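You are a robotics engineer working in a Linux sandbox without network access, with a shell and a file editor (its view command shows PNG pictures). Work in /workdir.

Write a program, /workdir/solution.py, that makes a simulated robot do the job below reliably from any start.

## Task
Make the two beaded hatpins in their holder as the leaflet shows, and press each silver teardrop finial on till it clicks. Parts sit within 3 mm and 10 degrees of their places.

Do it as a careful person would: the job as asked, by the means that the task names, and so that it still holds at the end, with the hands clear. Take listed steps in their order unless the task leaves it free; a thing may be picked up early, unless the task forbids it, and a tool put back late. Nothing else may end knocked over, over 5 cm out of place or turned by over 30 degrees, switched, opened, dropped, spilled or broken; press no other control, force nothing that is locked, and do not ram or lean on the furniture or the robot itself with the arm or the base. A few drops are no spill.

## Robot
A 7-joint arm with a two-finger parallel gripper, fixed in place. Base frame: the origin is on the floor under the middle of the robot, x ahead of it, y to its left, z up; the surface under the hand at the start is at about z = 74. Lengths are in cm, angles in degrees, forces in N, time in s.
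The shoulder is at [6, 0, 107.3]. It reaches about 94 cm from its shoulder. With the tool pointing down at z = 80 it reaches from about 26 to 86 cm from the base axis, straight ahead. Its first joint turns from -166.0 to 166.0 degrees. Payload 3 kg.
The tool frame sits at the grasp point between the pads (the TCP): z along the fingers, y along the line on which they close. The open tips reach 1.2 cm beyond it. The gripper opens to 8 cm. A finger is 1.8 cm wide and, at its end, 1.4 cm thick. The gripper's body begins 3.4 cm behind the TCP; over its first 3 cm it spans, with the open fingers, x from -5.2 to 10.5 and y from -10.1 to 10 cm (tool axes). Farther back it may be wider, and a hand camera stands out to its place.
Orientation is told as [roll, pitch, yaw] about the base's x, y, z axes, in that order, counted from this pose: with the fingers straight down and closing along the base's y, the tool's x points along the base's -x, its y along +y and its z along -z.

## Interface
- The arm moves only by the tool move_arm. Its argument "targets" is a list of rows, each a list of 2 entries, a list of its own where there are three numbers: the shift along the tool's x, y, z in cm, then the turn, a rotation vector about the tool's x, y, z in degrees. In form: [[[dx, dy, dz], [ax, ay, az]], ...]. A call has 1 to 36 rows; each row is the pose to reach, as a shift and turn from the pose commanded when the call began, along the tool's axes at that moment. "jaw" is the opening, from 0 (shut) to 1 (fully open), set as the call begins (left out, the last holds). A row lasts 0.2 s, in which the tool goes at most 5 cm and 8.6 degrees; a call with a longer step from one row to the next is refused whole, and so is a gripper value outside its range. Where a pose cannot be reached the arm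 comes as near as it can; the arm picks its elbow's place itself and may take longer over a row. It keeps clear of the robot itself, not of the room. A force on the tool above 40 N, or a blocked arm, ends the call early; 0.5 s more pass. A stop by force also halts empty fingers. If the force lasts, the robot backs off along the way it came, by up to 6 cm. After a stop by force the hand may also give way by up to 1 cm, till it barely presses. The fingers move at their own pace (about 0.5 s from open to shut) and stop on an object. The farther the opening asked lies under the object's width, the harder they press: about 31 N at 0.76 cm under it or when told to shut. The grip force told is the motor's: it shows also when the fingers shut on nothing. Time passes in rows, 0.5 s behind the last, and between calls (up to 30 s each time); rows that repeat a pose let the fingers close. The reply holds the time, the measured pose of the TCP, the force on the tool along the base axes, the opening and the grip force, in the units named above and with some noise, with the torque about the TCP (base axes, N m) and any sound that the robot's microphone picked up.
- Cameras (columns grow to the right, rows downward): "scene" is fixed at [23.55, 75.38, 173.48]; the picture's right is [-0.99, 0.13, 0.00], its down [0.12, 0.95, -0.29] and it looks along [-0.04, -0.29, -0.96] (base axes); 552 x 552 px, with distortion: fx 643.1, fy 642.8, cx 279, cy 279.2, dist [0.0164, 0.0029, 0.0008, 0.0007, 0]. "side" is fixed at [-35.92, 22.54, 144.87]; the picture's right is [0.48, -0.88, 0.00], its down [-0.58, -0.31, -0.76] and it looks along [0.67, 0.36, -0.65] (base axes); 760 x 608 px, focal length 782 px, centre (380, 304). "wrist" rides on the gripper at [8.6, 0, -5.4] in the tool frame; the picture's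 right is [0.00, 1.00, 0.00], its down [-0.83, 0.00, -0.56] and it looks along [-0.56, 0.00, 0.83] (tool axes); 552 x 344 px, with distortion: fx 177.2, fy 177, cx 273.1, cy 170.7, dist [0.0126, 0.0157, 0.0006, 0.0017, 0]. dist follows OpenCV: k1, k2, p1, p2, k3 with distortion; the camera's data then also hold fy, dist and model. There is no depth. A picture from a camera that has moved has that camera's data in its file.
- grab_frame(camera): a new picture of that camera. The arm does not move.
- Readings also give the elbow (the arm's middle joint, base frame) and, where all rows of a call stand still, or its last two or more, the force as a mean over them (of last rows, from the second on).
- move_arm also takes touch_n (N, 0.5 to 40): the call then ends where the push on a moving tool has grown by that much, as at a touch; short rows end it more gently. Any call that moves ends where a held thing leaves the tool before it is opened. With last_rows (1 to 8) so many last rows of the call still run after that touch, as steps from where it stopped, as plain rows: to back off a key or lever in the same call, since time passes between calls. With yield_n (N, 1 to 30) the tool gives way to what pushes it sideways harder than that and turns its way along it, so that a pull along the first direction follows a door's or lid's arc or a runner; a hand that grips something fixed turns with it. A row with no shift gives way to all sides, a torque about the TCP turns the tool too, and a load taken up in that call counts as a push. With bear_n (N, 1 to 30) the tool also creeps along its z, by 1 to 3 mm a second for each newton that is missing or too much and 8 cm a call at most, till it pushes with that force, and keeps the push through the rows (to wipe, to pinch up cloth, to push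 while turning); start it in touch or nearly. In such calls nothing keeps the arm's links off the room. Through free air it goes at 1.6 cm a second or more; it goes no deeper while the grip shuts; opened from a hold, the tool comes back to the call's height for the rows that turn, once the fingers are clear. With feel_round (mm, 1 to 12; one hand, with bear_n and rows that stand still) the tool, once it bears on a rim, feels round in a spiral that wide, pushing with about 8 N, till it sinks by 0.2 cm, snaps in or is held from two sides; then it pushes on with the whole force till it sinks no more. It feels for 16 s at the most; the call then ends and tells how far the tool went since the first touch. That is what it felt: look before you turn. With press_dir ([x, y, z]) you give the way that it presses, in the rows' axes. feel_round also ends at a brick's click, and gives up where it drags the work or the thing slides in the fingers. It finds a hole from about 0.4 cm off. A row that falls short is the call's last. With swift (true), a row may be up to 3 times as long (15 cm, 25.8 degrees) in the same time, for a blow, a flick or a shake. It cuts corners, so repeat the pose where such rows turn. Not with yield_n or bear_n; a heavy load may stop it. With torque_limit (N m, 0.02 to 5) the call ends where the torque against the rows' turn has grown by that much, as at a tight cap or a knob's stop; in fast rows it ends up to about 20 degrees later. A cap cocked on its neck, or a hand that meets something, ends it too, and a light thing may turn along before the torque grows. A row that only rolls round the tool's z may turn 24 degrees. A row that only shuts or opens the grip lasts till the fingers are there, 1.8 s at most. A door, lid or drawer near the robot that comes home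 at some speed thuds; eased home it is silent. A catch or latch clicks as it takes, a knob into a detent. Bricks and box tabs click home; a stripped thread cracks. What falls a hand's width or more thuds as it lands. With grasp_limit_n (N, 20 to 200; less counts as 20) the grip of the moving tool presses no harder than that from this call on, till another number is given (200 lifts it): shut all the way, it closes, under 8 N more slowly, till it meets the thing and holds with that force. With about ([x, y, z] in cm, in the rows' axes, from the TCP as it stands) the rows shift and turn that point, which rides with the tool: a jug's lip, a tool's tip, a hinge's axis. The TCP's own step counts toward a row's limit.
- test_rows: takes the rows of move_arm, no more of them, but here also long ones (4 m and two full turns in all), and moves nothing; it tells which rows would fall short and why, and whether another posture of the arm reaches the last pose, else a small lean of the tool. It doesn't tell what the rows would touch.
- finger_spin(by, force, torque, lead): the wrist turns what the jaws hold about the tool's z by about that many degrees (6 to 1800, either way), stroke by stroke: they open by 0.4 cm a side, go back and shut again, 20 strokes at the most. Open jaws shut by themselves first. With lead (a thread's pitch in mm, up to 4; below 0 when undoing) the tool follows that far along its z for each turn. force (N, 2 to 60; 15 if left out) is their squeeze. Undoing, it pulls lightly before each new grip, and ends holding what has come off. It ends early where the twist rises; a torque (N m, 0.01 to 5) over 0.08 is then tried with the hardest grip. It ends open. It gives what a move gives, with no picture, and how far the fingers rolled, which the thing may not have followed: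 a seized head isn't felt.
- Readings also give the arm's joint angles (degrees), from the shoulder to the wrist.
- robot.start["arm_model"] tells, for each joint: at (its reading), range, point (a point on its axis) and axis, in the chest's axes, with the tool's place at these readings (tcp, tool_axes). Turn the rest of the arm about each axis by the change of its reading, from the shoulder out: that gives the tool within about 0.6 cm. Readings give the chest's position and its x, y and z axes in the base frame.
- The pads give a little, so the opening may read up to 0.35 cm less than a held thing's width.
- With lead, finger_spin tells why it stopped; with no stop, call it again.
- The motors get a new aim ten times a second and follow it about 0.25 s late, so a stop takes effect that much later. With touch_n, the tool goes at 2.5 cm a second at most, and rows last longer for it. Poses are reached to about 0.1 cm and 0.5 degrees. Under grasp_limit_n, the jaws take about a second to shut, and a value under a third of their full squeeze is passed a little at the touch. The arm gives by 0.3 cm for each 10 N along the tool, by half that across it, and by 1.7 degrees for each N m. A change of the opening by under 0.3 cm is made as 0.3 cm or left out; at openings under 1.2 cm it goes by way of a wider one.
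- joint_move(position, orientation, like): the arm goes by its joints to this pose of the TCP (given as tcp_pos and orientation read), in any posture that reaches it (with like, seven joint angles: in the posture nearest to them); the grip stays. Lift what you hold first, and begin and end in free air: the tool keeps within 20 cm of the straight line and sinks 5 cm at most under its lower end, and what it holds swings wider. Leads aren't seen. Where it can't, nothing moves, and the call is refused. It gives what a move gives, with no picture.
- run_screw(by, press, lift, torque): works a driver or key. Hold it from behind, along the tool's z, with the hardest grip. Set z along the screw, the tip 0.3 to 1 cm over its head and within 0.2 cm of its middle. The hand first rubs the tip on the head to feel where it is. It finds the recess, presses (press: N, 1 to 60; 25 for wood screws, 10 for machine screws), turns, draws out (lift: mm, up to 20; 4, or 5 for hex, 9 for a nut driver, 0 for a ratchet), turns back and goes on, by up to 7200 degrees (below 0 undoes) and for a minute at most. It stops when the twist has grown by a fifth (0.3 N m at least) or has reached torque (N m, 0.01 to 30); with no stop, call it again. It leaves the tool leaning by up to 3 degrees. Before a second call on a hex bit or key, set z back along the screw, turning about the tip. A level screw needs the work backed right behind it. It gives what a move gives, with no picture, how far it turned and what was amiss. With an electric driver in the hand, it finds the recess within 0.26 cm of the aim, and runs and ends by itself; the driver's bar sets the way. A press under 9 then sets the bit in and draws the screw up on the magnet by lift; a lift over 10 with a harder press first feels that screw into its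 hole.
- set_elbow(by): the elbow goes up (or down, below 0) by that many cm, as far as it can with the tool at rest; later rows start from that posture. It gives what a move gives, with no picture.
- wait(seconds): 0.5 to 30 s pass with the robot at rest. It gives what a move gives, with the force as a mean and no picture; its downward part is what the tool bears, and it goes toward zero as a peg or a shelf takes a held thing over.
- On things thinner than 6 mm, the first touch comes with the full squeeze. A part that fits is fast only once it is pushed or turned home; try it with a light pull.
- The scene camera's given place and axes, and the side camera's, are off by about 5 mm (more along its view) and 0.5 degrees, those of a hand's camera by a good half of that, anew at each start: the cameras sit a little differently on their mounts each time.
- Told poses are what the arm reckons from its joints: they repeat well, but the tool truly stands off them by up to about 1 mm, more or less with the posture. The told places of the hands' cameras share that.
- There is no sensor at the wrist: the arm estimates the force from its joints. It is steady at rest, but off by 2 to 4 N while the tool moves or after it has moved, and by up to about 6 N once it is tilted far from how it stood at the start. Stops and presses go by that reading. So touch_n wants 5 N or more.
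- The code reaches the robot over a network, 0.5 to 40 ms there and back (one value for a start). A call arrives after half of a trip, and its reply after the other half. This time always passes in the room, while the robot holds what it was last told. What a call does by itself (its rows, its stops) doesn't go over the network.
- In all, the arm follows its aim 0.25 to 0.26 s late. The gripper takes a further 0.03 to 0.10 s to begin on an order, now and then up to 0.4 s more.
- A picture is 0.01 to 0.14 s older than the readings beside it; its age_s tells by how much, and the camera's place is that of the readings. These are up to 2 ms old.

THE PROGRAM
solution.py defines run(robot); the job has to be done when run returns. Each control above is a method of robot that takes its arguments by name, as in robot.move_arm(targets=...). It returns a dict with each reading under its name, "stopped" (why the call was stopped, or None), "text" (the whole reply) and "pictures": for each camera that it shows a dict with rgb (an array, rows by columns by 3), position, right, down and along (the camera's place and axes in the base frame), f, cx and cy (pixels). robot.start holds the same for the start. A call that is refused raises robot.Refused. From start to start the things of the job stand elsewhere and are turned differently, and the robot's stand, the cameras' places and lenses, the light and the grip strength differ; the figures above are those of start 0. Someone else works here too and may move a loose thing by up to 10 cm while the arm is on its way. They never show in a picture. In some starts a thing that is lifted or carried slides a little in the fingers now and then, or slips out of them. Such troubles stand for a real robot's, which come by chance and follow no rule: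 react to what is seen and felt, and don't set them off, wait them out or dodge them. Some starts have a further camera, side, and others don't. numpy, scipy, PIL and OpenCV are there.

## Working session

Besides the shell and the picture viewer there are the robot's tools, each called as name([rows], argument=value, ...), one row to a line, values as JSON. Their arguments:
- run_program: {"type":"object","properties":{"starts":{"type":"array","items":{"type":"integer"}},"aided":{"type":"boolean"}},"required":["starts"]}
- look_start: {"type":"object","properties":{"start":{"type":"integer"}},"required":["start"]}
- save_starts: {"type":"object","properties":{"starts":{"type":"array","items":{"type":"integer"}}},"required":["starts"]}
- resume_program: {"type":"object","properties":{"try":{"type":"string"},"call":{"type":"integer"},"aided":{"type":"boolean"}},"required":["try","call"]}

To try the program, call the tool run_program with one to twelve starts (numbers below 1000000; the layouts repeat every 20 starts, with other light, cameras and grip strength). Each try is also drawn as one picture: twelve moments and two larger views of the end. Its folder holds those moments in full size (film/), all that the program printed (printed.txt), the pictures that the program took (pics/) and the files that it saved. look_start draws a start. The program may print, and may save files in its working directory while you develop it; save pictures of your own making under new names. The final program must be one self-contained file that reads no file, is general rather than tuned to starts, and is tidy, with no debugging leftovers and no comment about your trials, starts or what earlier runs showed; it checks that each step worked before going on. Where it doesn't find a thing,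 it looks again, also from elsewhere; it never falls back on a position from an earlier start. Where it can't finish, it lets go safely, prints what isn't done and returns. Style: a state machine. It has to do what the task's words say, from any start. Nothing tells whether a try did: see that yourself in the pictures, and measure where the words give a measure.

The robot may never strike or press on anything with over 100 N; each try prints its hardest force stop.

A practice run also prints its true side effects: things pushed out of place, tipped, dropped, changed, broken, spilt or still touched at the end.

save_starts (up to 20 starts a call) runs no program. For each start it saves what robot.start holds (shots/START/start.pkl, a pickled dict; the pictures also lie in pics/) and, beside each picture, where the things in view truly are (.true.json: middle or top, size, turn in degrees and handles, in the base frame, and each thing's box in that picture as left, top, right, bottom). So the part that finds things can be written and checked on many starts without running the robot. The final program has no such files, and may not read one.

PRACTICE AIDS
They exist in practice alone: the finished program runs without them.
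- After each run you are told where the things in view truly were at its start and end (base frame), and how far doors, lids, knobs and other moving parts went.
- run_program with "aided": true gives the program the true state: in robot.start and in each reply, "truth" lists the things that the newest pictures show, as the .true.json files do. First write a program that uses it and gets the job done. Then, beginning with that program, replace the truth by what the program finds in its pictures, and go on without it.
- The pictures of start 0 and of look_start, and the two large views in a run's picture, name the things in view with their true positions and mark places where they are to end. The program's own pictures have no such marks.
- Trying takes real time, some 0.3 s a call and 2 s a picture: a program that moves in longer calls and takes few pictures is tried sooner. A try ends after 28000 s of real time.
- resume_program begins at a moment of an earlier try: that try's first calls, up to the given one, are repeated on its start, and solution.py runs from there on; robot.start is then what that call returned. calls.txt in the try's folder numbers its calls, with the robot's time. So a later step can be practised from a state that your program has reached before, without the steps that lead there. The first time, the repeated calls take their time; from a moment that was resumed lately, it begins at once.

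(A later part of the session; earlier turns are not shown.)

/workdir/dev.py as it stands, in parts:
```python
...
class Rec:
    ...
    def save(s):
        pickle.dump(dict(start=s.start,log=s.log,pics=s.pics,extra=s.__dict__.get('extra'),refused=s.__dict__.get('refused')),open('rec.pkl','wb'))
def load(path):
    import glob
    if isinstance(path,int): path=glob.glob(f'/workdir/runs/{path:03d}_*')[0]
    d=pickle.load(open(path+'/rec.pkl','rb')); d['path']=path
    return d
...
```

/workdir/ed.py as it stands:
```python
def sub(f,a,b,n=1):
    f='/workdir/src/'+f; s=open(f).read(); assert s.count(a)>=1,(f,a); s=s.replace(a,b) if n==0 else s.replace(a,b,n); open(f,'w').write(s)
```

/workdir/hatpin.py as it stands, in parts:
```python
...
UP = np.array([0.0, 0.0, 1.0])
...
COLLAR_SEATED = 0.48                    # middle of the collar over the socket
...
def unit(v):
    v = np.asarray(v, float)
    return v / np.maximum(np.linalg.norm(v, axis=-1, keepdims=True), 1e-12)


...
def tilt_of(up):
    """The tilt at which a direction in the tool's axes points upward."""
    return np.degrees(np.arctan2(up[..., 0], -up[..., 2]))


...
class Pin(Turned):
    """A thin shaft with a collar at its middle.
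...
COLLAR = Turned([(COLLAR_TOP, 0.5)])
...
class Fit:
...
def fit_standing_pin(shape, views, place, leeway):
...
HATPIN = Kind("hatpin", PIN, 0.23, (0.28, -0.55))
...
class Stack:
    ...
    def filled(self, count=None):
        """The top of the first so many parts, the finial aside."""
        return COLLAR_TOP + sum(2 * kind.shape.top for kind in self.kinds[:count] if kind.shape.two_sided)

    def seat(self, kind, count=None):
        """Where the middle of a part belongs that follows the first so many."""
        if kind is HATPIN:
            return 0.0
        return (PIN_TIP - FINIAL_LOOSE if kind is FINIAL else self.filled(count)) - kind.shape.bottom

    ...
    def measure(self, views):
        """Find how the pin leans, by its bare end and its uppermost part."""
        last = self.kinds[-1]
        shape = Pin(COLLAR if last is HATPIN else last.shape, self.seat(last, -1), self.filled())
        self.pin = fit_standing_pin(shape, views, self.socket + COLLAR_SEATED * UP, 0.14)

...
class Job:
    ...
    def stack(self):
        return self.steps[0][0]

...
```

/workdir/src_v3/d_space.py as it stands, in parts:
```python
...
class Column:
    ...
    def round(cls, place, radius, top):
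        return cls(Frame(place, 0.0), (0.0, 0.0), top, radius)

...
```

```bash
cd /workdir && md5sum solution.py hatpin_v10.py hatpin.py && wc -l solution.py && ls src && grep -n "def measure" -A48 src/h_kit.py | head -150
```

```text
0b3b25fa1d6a67e5eb3d0f266fe9a3ca  solution.py
0b3b25fa1d6a67e5eb3d0f266fe9a3ca  hatpin_v10.py
0b3b25fa1d6a67e5eb3d0f266fe9a3ca  hatpin.py
2219 solution.py
a_head.py
b_view.py
c_holder.py
d_space.py
e_arm.py
f_fit.py
g_chart.py
h_kit.py
i_plan.py
x_scout.py
y_job.py
104:    def measure(self, views):
105-        """Find how the pin leans, by its bare end and its uppermost part."""
106-        last = self.kinds[-1]
107-        shape = Pin(COLLAR if last is HATPIN else last.shape, self.seat(last, -1), self.filled())
108-        self.pin = fit_standing_pin(shape, views, self.socket + COLLAR_SEATED * UP, 0.14)
109-
110-    def locate(self, views):
111-        """Correct the place of the empty socket, if the views show it clearly."""
112-        fit = fit_socket(views, self.socket, 0.16)
113-        if fit.score > 0.25:
114-            self.socket = fit.centre
115-
116-    def evidence(self, views, kind, cloth):
117-        """How well the views agree with a part of this kind on top of the others."""
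118-        if kind is HATPIN:
119-            self.pin = fit_standing_pin(Pin(COLLAR, bare=COLLAR_TOP), views, self.socket + COLLAR_SEATED * UP, 0.14)
120-            return self.pin.score
121-        shifts = lattice(span(0.24, 0.08), span(0.24, 0.08), span(0.16, 0.08))
122-        fit = matches(kind.shape, views, self.at(self.seat(kind)), self.pin.axis[None], shifts, FINE)[0]
123-        return fit.score - 0.6 * kind.hue_error(tint(kind.shape, views, fit, cloth)[0])
124-
125-    def has_risen(self, before, after, most):
126-        """Whether the collar and the beads stand higher, by up to `most`, in the later of two views from one pose."""
127-        heights, asides = lattice(np.arange(-0.3, self.filled(), 0.1), span(0.4, 0.1)).T[..., None]
128-        seated, gains = self.at(heights) + asides * before.axes[:, 0], []
129-        for rise in np.arange(0.6, most + 0.1, 0.1):
130-            points = seated + rise * UP
131-            points = points[after.sees(points) & before.sees(points) & before.sees(points - rise * UP)]
132-            if len(points) > 15:
133-                still, risen = (np.abs(after.colour(points) - before.colour(points - shift * UP)).mean()
134-                                for shift in (0, rise))
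135-                gains.append(still - risen)
136-        return max(gains, default=0.0) > 0.05
137-
138-    def column(self, kind):
139-        """The room that it takes once a part of this kind is on it."""
140-        top, tip_radius = (self.seat(FINIAL) + TEARDROP.top + 0.2, 0.9) if kind is FINIAL else (PIN_TIP, 0.45)
141-        shoulder = self.filled() + kind.shape.two_sided * 2 * kind.shape.top
142-        return Spire(Frame(self.socket, 0.0), (0.0, 0.0), self.at(top)[2], 0.7 if kind is HATPIN else 1.2,
143-                     self.at(shoulder)[2], tip_radius)
```

```bash
cd /workdir && sed -n 60,125p src/h_kit.py && grep -n "def fit_standing_pin" -B2 -A32 src/f_fit.py && grep -n "\.measure(\|\.pin\b" src/*.py
```

```text
    @property
    def rating(self):
        return self.ratings[self.kind]

    def shift_in(self, view):
        """How far a new picture moves the part from its known place.  Raises if the part has gone."""
        shape, fit = self.kind.shape, self.fit
        outline = fit.centre + shape.silhouette(fit.axis[None], fit.centre - view.eye)[0][0]
        if view.sees(outline).mean() < 0.8:
            return np.zeros(3)
        seen = matches(shape, [view], fit.centre, fit.axis[None], level_shifts(0.24, 0.04), FINE)[0]
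        if seen.score < 0.05:
            raise Trouble(f"the {self.kind.name} has gone from its place")
        return (seen.centre - fit.centre) / 2 * (seen.score > fit.score / 2)

    def column(self):
        shape, centre, axis = self.kind.shape, self.fit.centre, self.fit.axis
        middle = Frame(centre + axis * (shape.top + shape.bottom) / 2, bearing(axis))
        reach = np.hypot(*axis[:2]) * (shape.top - shape.bottom) / 2
        return Column(middle, (max(reach - shape.radius / 2, 0), 0), centre[2] + shape.lift(-axis), shape.radius)


class Stack:
    """A socket of the holder and what has been put there.  Heights are counted from the middle of the collar."""

    def __init__(self, side, socket):
        self.name, self.socket = f"{side} hatpin", socket
        self.kinds = []
        self.pin = Fit(socket + COLLAR_SEATED * UP, UP)

    def filled(self, count=None):
        """The top of the first so many parts, the finial aside."""
        return COLLAR_TOP + sum(2 * kind.shape.top for kind in self.kinds[:count] if kind.shape.two_sided)

    def seat(self, kind, count=None):
        """Where the middle of a part belongs that follows the first so many."""
        if kind is HATPIN:
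            return 0.0
        return (PIN_TIP - FINIAL_LOOSE if kind is FINIAL else self.filled(count)) - kind.shape.bottom

    def at(self, height):
        return self.pin.centre + height * self.pin.axis

    def measure(self, views):
        """Find how the pin leans, by its bare end and its uppermost part."""
        last = self.kinds[-1]
        shape = Pin(COLLAR if last is HATPIN else last.shape, self.seat(last, -1), self.filled())
        self.pin = fit_standing_pin(shape, views, self.socket + COLLAR_SEATED * UP, 0.14)

    def locate(self, views):
        """Correct the place of the empty socket, if the views show it clearly."""
        fit = fit_socket(views, self.socket, 0.16)
        if fit.score > 0.25:
            self.socket = fit.centre

    def evidence(self, views, kind, cloth):
        """How well the views agree with a part of this kind on top of the others."""
        if kind is HATPIN:
            self.pin = fit_standing_pin(Pin(COLLAR, bare=COLLAR_TOP), views, self.socket + COLLAR_SEATED * UP, 0.14)
            return self.pin.score
        shifts = lattice(span(0.24, 0.08), span(0.24, 0.08), span(0.16, 0.08))
        fit = matches(kind.shape, views, self.at(self.seat(kind)), self.pin.axis[None], shifts, FINE)[0]
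        return fit.score - 0.6 * kind.hue_error(tint(kind.shape, views, fit, cloth)[0])

    def has_risen(self, before, after, most):
167-
168-
169:def fit_standing_pin(shape, views, place, leeway):
170-    def penalty(centres, axes):
171-        return np.maximum(np.linalg.norm(centres - place, axis=-1) - leeway, 0) \
172-            + 0.05 * np.maximum(angle_between(axes, UP) - 2.5, 0)
173-
174-    fit = matches(shape, views, place, directions((0, 0.8, 1.6, 2.4), 0.8), level_shifts(leeway, 0.07), FINE)[0]
175-    return refine(shape, views, fit, penalty, (0.04, 0.03, 0.02), ways=np.eye(3)[:2])
176-
177-
178-def tint(shape, views, fit, cloth):
179-    """A part's colour counted from the cloth's, and how much brighter it is than its surroundings."""
180-    inner, rises = [], []
181-    for view in views:
182-        points = shape.silhouette(fit.axis[None], fit.centre - view.eye)[0][0]
183-        seen = view.sees(fit.centre + 0.65 * points)
184-        if seen.sum() > 10:
185-            inner.append(np.median(view.colour(fit.centre + 0.65 * points[seen]), 0))
186-            rises.append(inner[-1][1] - np.median(view.colour(fit.centre + points + 0.5 * unit(points))[:, 1]))
187-    return (np.mean(inner, 0) - cloth, np.mean(rises)) if inner else (np.zeros(3), 0.0)
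188-
189-
190-def fit_resting(shape, views, place, space, leeway=0.8, thorough=True):
191-    """The pose of a part that lies near a place on the table or on a board."""
192-    levels = np.unique(space.support(place + level_shifts(leeway + 0.4, 0.4)))
193-
194-    def penalty(centres, axes):
195-        over = centres[..., 2] - shape.lift(axes)
196-        off = np.abs(over[..., None] - levels).min(-1)
197-        lean = angle_between(axes, UP)
198-        odd = np.abs(lean[..., None] - shape.rests).min(-1)
199-        propped = (over > levels.min()) & (over < levels.max())
200-        rare = 0.02 * (np.abs(lean - shape.rests[0]) > 12)
201-        buried = 0.2 * (space.support(centres) > centres[..., 2]) if len(levels) > 1 else 0.0
src/h_kit.py:89:        self.pin = Fit(socket + COLLAR_SEATED * UP, UP)
src/h_kit.py:102:        return self.pin.centre + height * self.pin.axis
src/h_kit.py:108:        self.pin = fit_standing_pin(shape, views, self.socket + COLLAR_SEATED * UP, 0.14)
src/h_kit.py:119:            self.pin = fit_standing_pin(Pin(COLLAR, bare=COLLAR_TOP), views, self.socket + COLLAR_SEATED * UP, 0.14)
src/h_kit.py:120:            return self.pin.score
src/h_kit.py:122:        fit = matches(kind.shape, views, self.at(self.seat(kind)), self.pin.axis[None], shifts, FINE)[0]
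src/y_job.py:172:            stack.measure(views)
src/y_job.py:173:            if stack.pin.score < -0.02:
```

```bash
cd /workdir && cat src/y_job.py
```

```text
# ---------------------------------------------------------------------------------------------- the job

TROUBLES_PER_STEP = 12
HOVER = 3.0                             # over a part before the fingers go down


class Job:
    """The state machine.  Each state is a method that returns the next one, or raises Trouble.

        find_holder -> calibrate -> survey -> clear -> choose_part -> pick_up -> aim -> put_in -> verify (-> press)
        -> next_step -> choose_part ... -> final_check -> finish

    A part that cannot go straight to its place is moved first (pick_up -> put_down), one that cannot be gripped
    at all leads to make_room, and a finial that does not click to straighten.  After a trouble, recover frees the
    hand and the table is surveyed again; after too many, give_up lets go and tells what is left.
    """

    def __init__(self, robot):
        self.robot = robot
        self.space = Workspace()
        self.arm = Arm(robot, self.space)
        self.scout = Scout(self.arm)
        self.planner = None
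        self.stacks, self.steps = [], []
        self.part = self.grasp = self.entry = None
        self.gripped = self.held = None     # the part in the tool's axes: as it was gripped, and as it is now
        self.direct = False                 # the grasp lets the part go straight to its place
        self.offered = False                # the part has been carried toward its place, so it may have ended there
        self.board_slid = False
        self.cleared = []                   # places of parts that need no clearing away
        self.troubles = self.surveys = self.put_downs = self.offers = self.clicks = 0

    def run(self):
        state = self.find_holder
        while state:
            try:
                state = state()
            except Trouble as trouble:
                print(f"Trouble: {trouble}.")
                self.troubles += 1
                state = self.recover if self.troubles < TROUBLES_PER_STEP else self.give_up

    @property
    def stack(self):
        return self.steps[0][0]

    @property
    def kind(self):
        return self.steps[0][1]

    @property
    def clicked(self):
        return self.arm.clicks > self.clicks

    # Getting to know the table.

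    def find_holder(self):
        self.scout.find_holder(self.robot.start["pictures"])
        return self.calibrate

    def calibrate(self):
        self.scout.touch_holder()
        self.scout.calibrate()
        self.planner = Planner(self.arm, self.scout.holder)
        self.stacks = [Stack(side, socket) for side, socket in zip(("left", "right"), self.scout.sockets)]
        self.steps = [step for kinds in LEAFLET for step in zip(self.stacks, kinds)]
        return self.survey

    def survey(self):
        self.surveys += 1
        self.scout.survey(self.surveys - 1, self.kind is HATPIN)
        return self.clear

    def clear(self):
        """While a pin is still to be set, move away any part that the hatpins would hem in."""
        for guess in self.scout.parts if self.kind is HATPIN else []:
            place = guess.fit.centre
            if guess.kind in (HATPIN, SPARE) or guess.rating < LEAST_PART \
                    or min(np.linalg.norm(place - stack.socket) for stack in self.stacks) > HAND_REACH \
                    or any(np.linalg.norm(place - other) < 1.0 for other in self.cleared):
                continue
            may_be_finial = guess.ratings.get(FINIAL, -1) >= guess.rating - 0.1
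            if not may_be_finial and not self.planner.hemmed_in_later(guess, self.stacks):
                self.cleared.append(place)
                continue
            self.part, self.direct = self.scout.inspect(guess, guess.kind), False
            if self.part and self.part.kind is not SPARE and self.planner.hemmed_in_later(self.part, self.stacks):
                self.grasp = self.planner.any_grasp(self.part)
                if self.grasp:
                    return self.pick_up
            self.cleared.append(place)
            return self.survey if self.part is None and guess.rating > 2 * LEAST_PART else self.clear
        return self.choose_part

    # One part.

    def choose_part(self):
        """Look closely at the next part and plan how to grip it."""
        kind = self.kind
        self.part = self.scout.find(kind)
        self.grasp = self.planner.grasp(self.part, self.stack)
        self.direct = self.grasp is not None
        if not self.direct and not self.part.slot:
            self.grasp = self.planner.any_grasp(self.part)
        return self.pick_up if self.grasp else self.make_room

    def make_room(self):
        """Slide the emptied pin board a little away from a part that it hems in.  This is done once at most."""
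        arm = self.arm
        plan = None if self.kind is HATPIN or self.board_slid else self.planner.board_slide(self.part)
        if plan is None:
            self.scout.doubt(self.part)
            raise Trouble(f"the fingers cannot get at the {self.kind.name}")
        grasp, shift = plan
        arm.travel(grasp.pose, grasp.opening)
        arm.shut(grasp.width)
        self.board_slid = abs(arm.opening - grasp.width) < 0.5
        if self.board_slid:
            arm.move(grasp.pose.shifted(shift), step=0.3, touch_n=2 * LIGHT_TOUCH)
        arm.set_jaw(grasp.opening)
        self.space.floor = self.space.things["pin block"].top
        arm.withdraw()
        if not self.board_slid:
            raise Trouble("the fingers did not close on the pin block")
        return self.survey

    def pick_up(self):
        arm, grasp, part = self.arm, self.grasp, self.part
        arm.travel(grasp.pose.raised(HOVER), grasp.opening)
        if not part.slot:
            grasp.pose = grasp.pose.shifted(part.shift_in(arm.look()))
        arm.settle(grasp.pose.raised(HOVER))
        arm.lower(grasp.pose.raised(1.2))
        if not arm.land(grasp.pose, slack=0.2):
            raise Trouble(f"the fingers met something beside the {part.kind.name}")
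        arm.shut(grasp.width)
        if self.direct:
            least, most = max(grasp.width - 0.3, EMPTY), grasp.width + 0.3
        else:
            least, most = EMPTY, min(grasp.opening - 0.2, grasp.width + 1.1)
        if not least < arm.opening < most:
            arm.set_jaw(grasp.opening)
            self.scout.doubt(part)
            raise Trouble(f"the fingers did not close on the {part.kind.name}")
        self.scout.forget(part)
        self.gripped = Fit(arm.pose.local(grasp.pose.world(grasp.held.centre)) * [1, 0, 1], grasp.held.axis)
        self.hold(self.gripped)
        self.offers = 0
        return self.aim if self.direct else self.put_down

    def hold(self, held):
        self.held = held
        self.arm.load = held.centre + self.part.kind.shape.surface(held.axis[None], 8)[0]

    def aim(self):
        """Carry the part over its place and measure both."""
        arm, stack, kind = self.arm, self.stack, self.kind
        entry = self.planner.entry(stack, kind, self.held)
        if entry is None:
            raise Trouble(f"the {kind.name} cannot be brought to the {stack.name} as it is held")
        self.offered, self.clicks = True, arm.clicks
        first, last = stations(entry, kind)
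        arm.travel(first)
        views = [arm.look()]
        arm.settle(last, 0.3)
        views.append(arm.look())
        if kind is HATPIN:
            stack.locate(views)
        else:
            stack.measure(views)
            if stack.pin.score < -0.02:
                raise Trouble(f"the {stack.name} is not to be seen in its socket")
        self.measure_held(views)
        self.entry = entry_pose(stack, kind, self.held, entry.axes)
        return self.put_in

    def measure_held(self, views):
        """Find whether the part has slid in the fingers.

        It slides downward, before or after the hand has turned, and the camera hardly tells the two apart:
        the likelier is taken first, and the other after an offer that missed.
        """
        kind = self.kind
        fits = [fit_held(kind.shape, views, self.gripped, pose.axes[2]) for pose in (self.grasp.pose, self.arm.pose)]
        scores = [fit.score for fit in fits]
        shifts = [np.linalg.norm(fit.centre - self.held.centre) for fit in fits]
        if max(scores) < 0.0:
            raise Trouble(f"the {kind.name} is not to be seen between the fingers")
        choice = np.argmax(shifts if self.offers else scores)
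        if shifts[choice] > 0.2:
            self.hold(fits[choice])
            if entry_depth(self.stack, kind, self.held) is None:
                raise Trouble(f"the {kind.name} has slid in the fingers")

    def put_in(self):
        """Lead the part into the socket or onto the pin, and let go only if it went in."""
        arm, kind, entry = self.arm, self.kind, self.entry
        depth = entry_depth(self.stack, kind, self.held)
        above = entry.raised(arm.pose.position[2] - entry.position[2])
        arm.settle(above, 0.2)
        arm.settle(entry.raised(0.9), 0.04)
        before = arm.look()
        beyond = 0.0 if kind.shape.two_sided else 0.25
        went_in = arm.feel(entry.raised(-depth - beyond), slack=depth / 2 + beyond) or self.clicked
        if not went_in and (kind is HATPIN or not self.caught_on_pin(before)):
            arm.settle(above, 0.3)
            self.offers += 1
            if self.offers < 3:
                return self.aim
            raise Trouble(f"the {kind.name} does not go into its place")
        arm.set_jaw(max(kind.width + 0.9, 1.4))
        return self.verify

    def caught_on_pin(self, before):
        """Lift a part that stopped short only a little.  If the pin comes along, the part is on it: go back down."""
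        arm, stopped = self.arm, self.arm.pose
        arm.settle(before.tool, 0.04)
        after = arm.look()
        for view in before, after:
            view.hide(arm.load)
        caught = self.stack.has_risen(before, after, before.tool.position[2] - stopped.position[2])
        if caught:
            arm.feel(stopped, slack=0.3)
        return caught

    def verify(self):
        """See whether the part is in its place."""
        stack, kind = self.stack, self.kind
        self.space.things[stack.name] = stack.column(kind)
        self.arm.withdraw()
        arrived = self.scout.sees_on(stack, kind)
        if not arrived:
            self.offered = False
            if kind is HATPIN:
                del self.space.things[stack.name]
            raise Trouble(f"the {kind.name} is not in its place on the {stack.name}")
        if self.part.slot:
            self.scout.slots.remove(self.part.slot)
        return self.press if kind is FINIAL else self.next_step

    def press(self):
        """Press the finial down with the shut fingertips until it clicks."""
        arm = self.arm
        if self.clicked:
            return self.next_step
        pose = self.planner.pose_over(self.stack, TEARDROP.top + FINGER_TIP + 1.0, sorted(span(90, 15), key=abs))
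        arm.travel(pose.raised(2.0), 0.0)
        arm.settle(pose)
        unloaded = arm.force[2]
        arm.feel(pose.raised(-1.6), slack=1.2)
        for _ in range(20):
            sunk = pose.position[2] - arm.pose.position[2]
            if self.clicked or arm.force[2] - unloaded > HARDEST_PRESS or sunk > 1.7:
                break
            arm.move(pose.raised(-sunk - 0.16), step=0.06)
        arm.settle(pose, 0.3)
        arm.withdraw()
        return self.next_step if self.clicked else self.straighten

    def straighten(self):
        """A finial that has gone on askew does not click: squeeze it upright, from two directions in turn."""
        arm, opening = self.arm, FINIAL.width + 1.6
        for yaws in (0, 15, -15), (90, -90, 75, -75):
            pose = self.planner.pose_over(self.stack, 0.85, yaws)
            arm.travel(pose.raised(HOVER), opening)
            arm.settle(pose.raised(HOVER))
            arm.lower(pose)
            arm.shut(FINIAL.width)
            arm.set_jaw(opening)
            arm.withdraw()
            if self.clicked:
                return self.next_step
        raise Trouble(f"the finial of the {self.stack.name} did not click")

    def next_step(self):
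        stack, kind = self.steps.pop(0)
        stack.kinds.append(kind)
        self.offered = False
        self.troubles = self.put_downs = 0
        self.cleared.clear()
        if kind is HATPIN and self.kind is not HATPIN:
            self.scout.forget_pins()
        return self.clear if self.steps else self.final_check

    def put_down(self):
        """Put the held part on a free piece of the table, or a pin back into its board, to take it anew."""
        arm, part, held, kind = self.arm, self.part, self.held, self.part.kind
        if part.slot:
            pose = self.grasp.pose.shifted(self.grasp.pose.axes @ (self.grasp.held.centre - held.centre))
        else:
            pose = self.planner.resting_pose(kind, held, min(tilt_of(self.grasp.pose.axes[2]), 40))
        if pose is None:
            raise Trouble(f"there is no room to put the {kind.name} down")
        arm.travel(pose.raised(HOVER))
        arm.land(pose.raised(-0.05), slack=1.5, step=0.15)
        place = arm.pose.world(held.centre)
        self.scout.note(Part({kind: 1.0}, Fit(place, arm.pose.axes @ held.axis), part.slot))
        self.cleared.append(place)
        self.offered = False
        arm.set_jaw(arm.opening + 1.0)
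        arm.withdraw()
        self.put_downs += kind is self.kind
        if self.put_downs > 3:
            raise Trouble(f"the {kind.name} had to be put down again")
        return self.clear

    # Troubles and the end.

    def recover(self):
        if self.arm.holding:
            return self.put_down
        if self.offered:
            return self.verify
        self.arm.withdraw()
        if not self.stacks:
            return self.find_holder
        return self.survey if self.steps else self.final_check

    def final_check(self):
        """See that both hatpins still stand with their finials on, which keep the beads from leaving."""
        for stack in self.stacks:
            if not self.scout.sees_on(stack, FINIAL):
                raise Trouble(f"the finial of the {stack.name} is no longer to be seen")
        return self.finish

    def finish(self):
        self.arm.stand_back()
        print("Both hatpins are made, and both finials have clicked.")

    def give_up(self):
        """Let go of what is held where it rests on something, leave the hand clear and tell what is left."""
        arm = self.arm
        left = [f"{kind.name} of the {stack.name}" for stack, kind in self.steps]
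        with suppress(Trouble):
            if arm.holding:
                self.put_down()
        with suppress(Trouble):
            if arm.holding:
                arm.land(arm.pose.raised(self.space.table - arm.pose.position[2]), slack=np.inf)
                arm.set_jaw(arm.opening + 1.0)
            for stack in self.stacks:
                if stack.kinds and not self.scout.sees_on(stack, stack.kinds.pop()):
                    left.append(f"the {stack.name}, which no longer stands as it was made")
        with suppress(Trouble):
            arm.stand_back()
        print("Not done:", ", ".join(left) or ("the last look at the hatpins" if self.stacks else "all of the job"))


def run(robot):
    Job(robot).run()
```

```bash
cd /workdir && cat t45.py && cat solution_dev.py && ls tries 2>/dev/null | tail -5; ls
```

```text
import glob,dev,numpy as np,hatpin as H,collections
rows=[]
for path in sorted(glob.glob('runs/0[345]*/rec.pkl')):
    if path[5:8]=='043': continue
    d=dev.load(path[:-8]); ev=d['extra']['ev']; out=[]
    for i,e in enumerate(ev):
        if e['state']!='aim' or 'trouble' in e or e['kind']=='hatpin' or 'trouble' in ev[i+1] and 'slipped' in ev[i+1]['trouble']: continue
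        k=0 if 'left' in e['stack'] else 1; pin=e['pins'][k]; s=e['socks'][k]
        tip=pin['centre']+H.PIN_TIP*pin['axis']-s; ax=e['entry']['axes']; side=ax[:,1]; fwd=np.cross(side,H.UP)
        ps=[p for p in d['pics'] if p['tag']==i]
        tr=[t for t in ps[-1]['truth'] or [] if t['name']=='hatpin' and np.hypot(*(np.array(t['centre'])-s)[:2])<1.5]
        if not tr: continue
        ok=ev[i+2]['state']=='verify'; n=sum(1 for f in ev[:i] if f['state']=='press' or 0)
        rows.append((tip@fwd,tip@side,tr[0]['tilt'],ok,H.tilt_of(ax[2]),pin['score'])); out.append('%s%+.2f/%d%s'%(e['kind'][:2],tip@fwd,tr[0]['tilt'],'' if ok else '!!'))
    print(path[5:-8],' '.join(out))
r=np.array(rows,float); print(len(r),collections.Counter(r[:,2]),'miss',(r[:,3]==0).sum())
for t in 0,1,2:
    m=r[:,2]==t; print(t,m.sum(),'fwd',r[m,0].mean().round(3),r[m,0].std().round(3),np.percentile(r[m,0],[0,2,98,100]).round(2),'side',r[m,1].mean().round(3),r[m,1].std().round(3))
import sys
sys.path.insert(0,'/workdir')
import devrun
def run(robot): devrun.run(robot)
__pycache__
an.py
build.sh
dev.py
devrun.py
dump.py
e1.py
e2.py
ed.py
fix0.npy
hatpin.py
hatpin_v10.py
hatpin_v5.py
hatpin_v6.py
hatpin_v7.py
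hatpin_v8.py
hatpin_v9.py
holders.py
mont.py
pics
runs
shots
solution.py
solution_dev.py
solution_drop.py
solution_jam.py
solution_peek.py
src
src_v10
src_v3
src_v4
src_v5
src_v6
src_v9
st.py
start0
t1.py
t10.py
t11.py
t12.py
t13.py
t14.py
t15.py
t16.py
t17.py
t18.py
t19.py
t2.py
t20.py
t21.py
t22.py
t23.py
t24.py
t25.py
t26.py
t27.py
t28.py
t29.py
t3.py
t30.py
t31.py
t32.py
t33.py
t34.py
t35.py
t36.py
t37.py
t38.py
t39.py
t4.py
t40.py
t41.py
t42.py
t43.py
t44.py
t45.py
t5.py
t6.py
t7.py
t8.py
t9.py
truth.py
v
vlib.py
xlib.py
xp.py
```

```bash
cd /workdir && cat > t46.py <<'EOF'
import glob,dev,numpy as np,hatpin as H,collections
rows=[]; shown=0
for path in sorted(glob.glob('runs/0[345]*/rec.pkl')):
    if path[5:8]=='043': continue
    try: d=dev.load(path[:-8]); ev=d['extra']['ev']
    except Exception as e: print('skip',path,e); continue
    for i,e in enumerate(ev):
        if i+2>=len(ev): continue
        if e['state']!='aim' or 'trouble' in e or e['kind']=='hatpin' or 'trouble' in ev[i+1] and 'slipped' in ev[i+1]['trouble']: continue
        k=0 if 'left' in e['stack'] else 1; pin=e['pins'][k]; s=e['socks'][k]
        tip=pin['centre']+H.PIN_TIP*pin['axis']; ax=e['entry']['axes']; side=ax[:,1]; fwd=np.cross(side,H.UP)
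        ps=[p for p in d['pics'] if p['tag']==i]
        if not ps: continue
        tr=[t for t in ps[-1]['truth'] or [] if t['name']=='hatpin' and np.hypot(*(np.array(t['centre'])-s)[:2])<1.5]
        if not tr: continue
        if shown<2: print(tr[0]); shown+=1
        c=np.array(tr[0]['centre'])
        ok=ev[i+2]['state']=='verify'
        rows.append(((tip-c)@fwd,(tip-c)@side,(s-c)@fwd,(s-c)@side,ok,pin['score'],(pin['centre']-c)@fwd,(pin['centre']-c)@side,int(path[5:8]),H.tilt_of(ax[2])))
r=np.array(rows,float); np.save('t46.npy',r); print(len(r))
for name,a,b in (('tip',0,1),('sock',2,3),('collar',6,7)):
    print(name,'fwd',r[:,a].mean().round(3),r[:,a].std().round(3),np.percentile(r[:,a],[0,2,98,100]).round(2),'side',r[:,b].mean().round(3),r[:,b].std().round(3),np.percentile(r[:,b],[0,2,98,100]).round(2))
for w in 0,.15,.25,.33,.5,.75,1:
    f=w*r[:,0]+(1-w)*r[:,2]; s=w*r[:,1]+(1-w)*r[:,3]; e=np.hypot(f,s)
    print(w,'fwd',f.mean().round(3),f.std().round(3),'side',s.mean().round(3),s.std().round(3),'err',np.percentile(e,[50,90,99,100]).round(3))
print('misses'); print(r[r[:,4]==0].round(2))
EOF
python3 t46.py 2>&1 | tail -50
```

```text
{'name': 'hatpin', 'centre': [15.9, 63.5, 81.4], 'size': [1.0, 1.0, 11.3], 'yaw': 127.0, 'tilt': 0, 'foot_top_z': [75.8, 87.1]}
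{'name': 'hatpin', 'centre': [23.1, 63.5, 81.4], 'size': [1.0, 1.0, 11.3], 'yaw': 147.0, 'tilt': 0, 'foot_top_z': [75.8, 87.1]}
359
tip fwd 0.005 0.109 [-0.31 -0.23  0.2   0.34] side 0.027 0.073 [-0.22 -0.12  0.17  0.23]
sock fwd 0.003 0.05 [-0.18 -0.13  0.08  0.14] side 0.02 0.058 [-0.1  -0.08  0.15  0.19]
collar fwd 0.01 0.092 [-0.29 -0.17  0.18  0.2 ] side 0.02 0.079 [-0.22 -0.14  0.17  0.22]
0 fwd 0.003 0.05 side 0.02 0.058 err [0.061 0.127 0.188 0.194]
0.15 fwd 0.004 0.049 side 0.021 0.056 err [0.061 0.125 0.171 0.185]
0.25 fwd 0.004 0.051 side 0.022 0.056 err [0.063 0.124 0.165 0.185]
0.33 fwd 0.004 0.054 side 0.022 0.056 err [0.065 0.129 0.168 0.185]
0.5 fwd 0.004 0.064 side 0.024 0.058 err [0.074 0.137 0.188 0.235]
0.75 fwd 0.005 0.085 side 0.026 0.064 err [0.09  0.167 0.24  0.309]
1 fwd 0.005 0.109 side 0.027 0.073 err [0.108 0.198 0.315 0.384]
misses
[[-2.800e-01  3.000e-02  3.000e-02 -5.000e-02  0.000e+00  3.300e-01
  -2.000e-02  8.000e-02  3.400e+01 -5.745e+01]
 [-2.900e-01  1.000e-02  3.000e-02 -5.000e-02  0.000e+00  2.900e-01
  -9.000e-02  2.000e-02  3.400e+01 -5.745e+01]
 [-3.000e-01  1.000e-02  3.000e-02 -5.000e-02  0.000e+00  3.100e-01
  -5.000e-02  5.000e-02  3.400e+01 -5.745e+01]
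 [-1.600e-01  4.000e-02  0.000e+00 -5.000e-02  0.000e+00  2.900e-01
   1.200e-01  1.000e-02  3.400e+01 -8.000e+01]
 [-1.200e-01  2.000e-02  0.000e+00 -5.000e-02  0.000e+00  2.700e-01
   9.000e-02  5.000e-02  3.400e+01 -8.000e+01]
 [-1.600e-01  3.000e-02  0.000e+00 -5.000e-02  0.000e+00  2.700e-01
   9.000e-02  6.000e-02  3.400e+01 -8.000e+01]
 [-9.000e-02  7.000e-02  4.000e-02  3.000e-02  0.000e+00  2.500e-01
  -7.000e-02 -1.000e-02  3.400e+01 -7.500e+01]
 [-1.200e-01  4.000e-02  4.000e-02  3.000e-02  0.000e+00  1.900e-01
   5.000e-02  6.000e-02  3.400e+01 -9.450e+01]
 [-7.000e-02  6.000e-02  4.000e-02  3.000e-02  0.000e+00  2.000e-01
  -3.000e-02 -0.000e+00  3.400e+01 -9.450e+01]
 [-1.600e-01 -1.000e-02  5.000e-02  8.000e-02  0.000e+00  3.100e-01
   6.000e-02  1.100e-01  3.400e+01  5.000e+00]
 [-1.500e-01  1.700e-01  5.000e-02  8.000e-02  0.000e+00  2.300e-01
   3.000e-02 -3.000e-02  3.400e+01 -8.184e+01]
 [-1.600e-01  1.400e-01  5.000e-02  8.000e-02  0.000e+00  2.200e-01
  -5.000e-02  1.700e-01  3.400e+01 -8.184e+01]
 [-3.100e-01 -1.500e-01 -3.000e-02 -2.000e-02  0.000e+00  2.300e-01
  -3.000e-02 -1.100e-01  4.400e+01  0.000e+00]
 [ 2.000e-01  2.100e-01 -7.000e-02  3.000e-02  0.000e+00  2.400e-01
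  -1.000e-02  3.000e-02  4.400e+01  5.000e+00]
 [ 1.800e-01  1.800e-01 -7.000e-02  3.000e-02  0.000e+00  2.500e-01
  -1.000e-02  3.000e-02  4.400e+01  5.000e+00]
 [-6.000e-02  1.000e-02  3.000e-02 -1.000e-02  0.000e+00  2.500e-01
   1.300e-01 -1.000e-01  5.200e+01 -8.000e+01]
 [ 2.000e-02 -2.000e-02  3.000e-02 -1.000e-02  0.000e+00  2.500e-01
   1.300e-01 -1.000e-01  5.200e+01 -8.000e+01]
 [ 2.000e-02 -0.000e+00  3.000e-02 -1.000e-02  0.000e+00  2.500e-01
   1.000e-01 -9.000e-02  5.200e+01 -8.000e+01]]
```

```bash
cd /workdir && grep -n "class Fit" -B2 -A12 src/*.py && grep -n "def entry_pose" -A22 src/i_plan.py && cat ed.py build.sh && grep -n "measure" devrun.py dev.py | head
```

```text
src/f_fit.py-120-
src/f_fit.py-121-@dataclass
src/f_fit.py:122:class Fit:
src/f_fit.py-123-    centre: np.ndarray
src/f_fit.py-124-    axis: np.ndarray
src/f_fit.py-125-    score: float = 0.0
src/f_fit.py-126-    lead: float = np.inf                # over the best fit with quite another axis
src/f_fit.py-127-
src/f_fit.py-128-
src/f_fit.py-129-def match(shape, view, centres, axes, shifts, blur):
src/f_fit.py-130-    """How well the outline of a shape agrees with the edges in a view, for each axis and each shift."""
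src/f_fit.py-131-    centre = centres.mean(0)
src/f_fit.py-132-    points, tangents, weights = shape.outline(axes, centre - view.eye)
src/f_fit.py-133-    points = points + centres[:, None]
src/f_fit.py-134-    pixels = view.project(points)
49:def entry_pose(stack, kind, held, axes):
50-    """The pose in which the lower end of the held part just meets the socket or the pin's tip."""
51-    mouth = held.centre + kind.shape.bottom * held.axis
52-    return Pose((stack.socket if kind is HATPIN else stack.at(PIN_TIP)) - axes @ mouth, axes)
53-
54-
55-def stations(entry, kind):
56-    """Two poses over the entry and to its sides, from which the camera sees both the part and its place.
57-
58-    A hand that lies level has its fingers between the camera and the pin, so it goes farther aside.
59-    """
60-    raised = entry.raised(3.6 if kind is FINIAL else 2.2)
61-    aside = np.interp(tilt_of(entry.axes[2]), [45, 70], [4.0, 7.5])
62-    return [raised.shifted(side * aside * entry.axes[:, 1]) for side in (-1, 1)]
63-
64-
65-class Planner:
66-    """Chooses how to grip a part, how to put it in, and where to put it down."""
67-
68-    def __init__(self, arm, holder):
69-        self.arm, self.space, self.holder = arm, arm.space, holder
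70-
71-    def azimuth(self, place):
def sub(f,a,b,n=1):
    f='/workdir/src/'+f; s=open(f).read(); assert s.count(a)>=1,(f,a); s=s.replace(a,b) if n==0 else s.replace(a,b,n); open(f,'w').write(s)
#!/bin/bash
cd /workdir; cat src/[a-z]_*.py > hatpin.py
devrun.py:16:                e.update(n1=r.n,part=d(j.part),grasp=d(j.grasp),held=d(j.held),entry=d(j.entry),direct=j.direct,measured=d(getattr(j,'measured',None)),pins=[d(s.pin) for s in j.stacks],socks=[s.socket.copy() for s in j.stacks],
```

```bash
cd /workdir && python3 - <<'EOF'
from ed import sub
sub('h_kit.py','''    def measure(self, views):
        """Find how the pin leans, by its bare end and its uppermost part."""
        last = self.kinds[-1]
        shape = Pin(COLLAR if last is HATPIN else last.shape, self.seat(last, -1), self.filled())
        self.pin = fit_standing_pin(shape, views, self.socket + COLLAR_SEATED * UP, 0.14)
''','''    def measure(self, views, trust):
        """Find how the pin leans, by its bare end and its uppermost part.

        The socket holds it nearly upright, so only the share `trust` of the lean that is seen is believed.
        """
        last, place = self.kinds[-1], self.socket + COLLAR_SEATED * UP
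        shape = Pin(COLLAR if last is HATPIN else last.shape, self.seat(last, -1), self.filled())
        seen = fit_standing_pin(shape, views, place, 0.14)
        self.pin = Fit(place + trust * (seen.centre - place), unit(UP + trust * (seen.axis - UP)), seen.score)
''')
sub('y_job.py','            stack.measure(views)\n','            stack.measure(views, trust=(1 + self.offers) / 4)\n')
EOF
./build.sh && python3 -c "import hatpin" && awk 'length>120' hatpin.py | wc -l && diff hatpin_v10.py hatpin.py; grep -n "def unit" -A3 hatpin.py; cp hatpin.py hatpin_v11.py; cp -r src src_v11; cp hatpin.py solution.py; md5sum solution.py
```

```text
0
1332,1334c1332,1337
<     def measure(self, views):
<         """Find how the pin leans, by its bare end and its uppermost part."""
<         last = self.kinds[-1]
---
>     def measure(self, views, trust):
>         """Find how the pin leans, by its bare end and its uppermost part.
> 
>         The socket holds it nearly upright, so only the share `trust` of the lean that is seen is believed.
>         """
>         last, place = self.kinds[-1], self.socket + COLLAR_SEATED * UP
1336c1339,1340
<         self.pin = fit_standing_pin(shape, views, self.socket + COLLAR_SEATED * UP, 0.14)
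---
>         seen = fit_standing_pin(shape, views, place, 0.14)
>         self.pin = Fit(place + trust * (seen.centre - place), unit(UP + trust * (seen.axis - UP)), seen.score)
2039c2043
<             stack.measure(views)
---
>             stack.measure(views, trust=(1 + self.offers) / 4)
80:def unit(v):
81-    v = np.asarray(v, float)
82-    return v / np.maximum(np.linalg.norm(v, axis=-1, keepdims=True), 1e-12)
83-
cb495abde5794a5588d6a6fdab9c8822  solution.py
```

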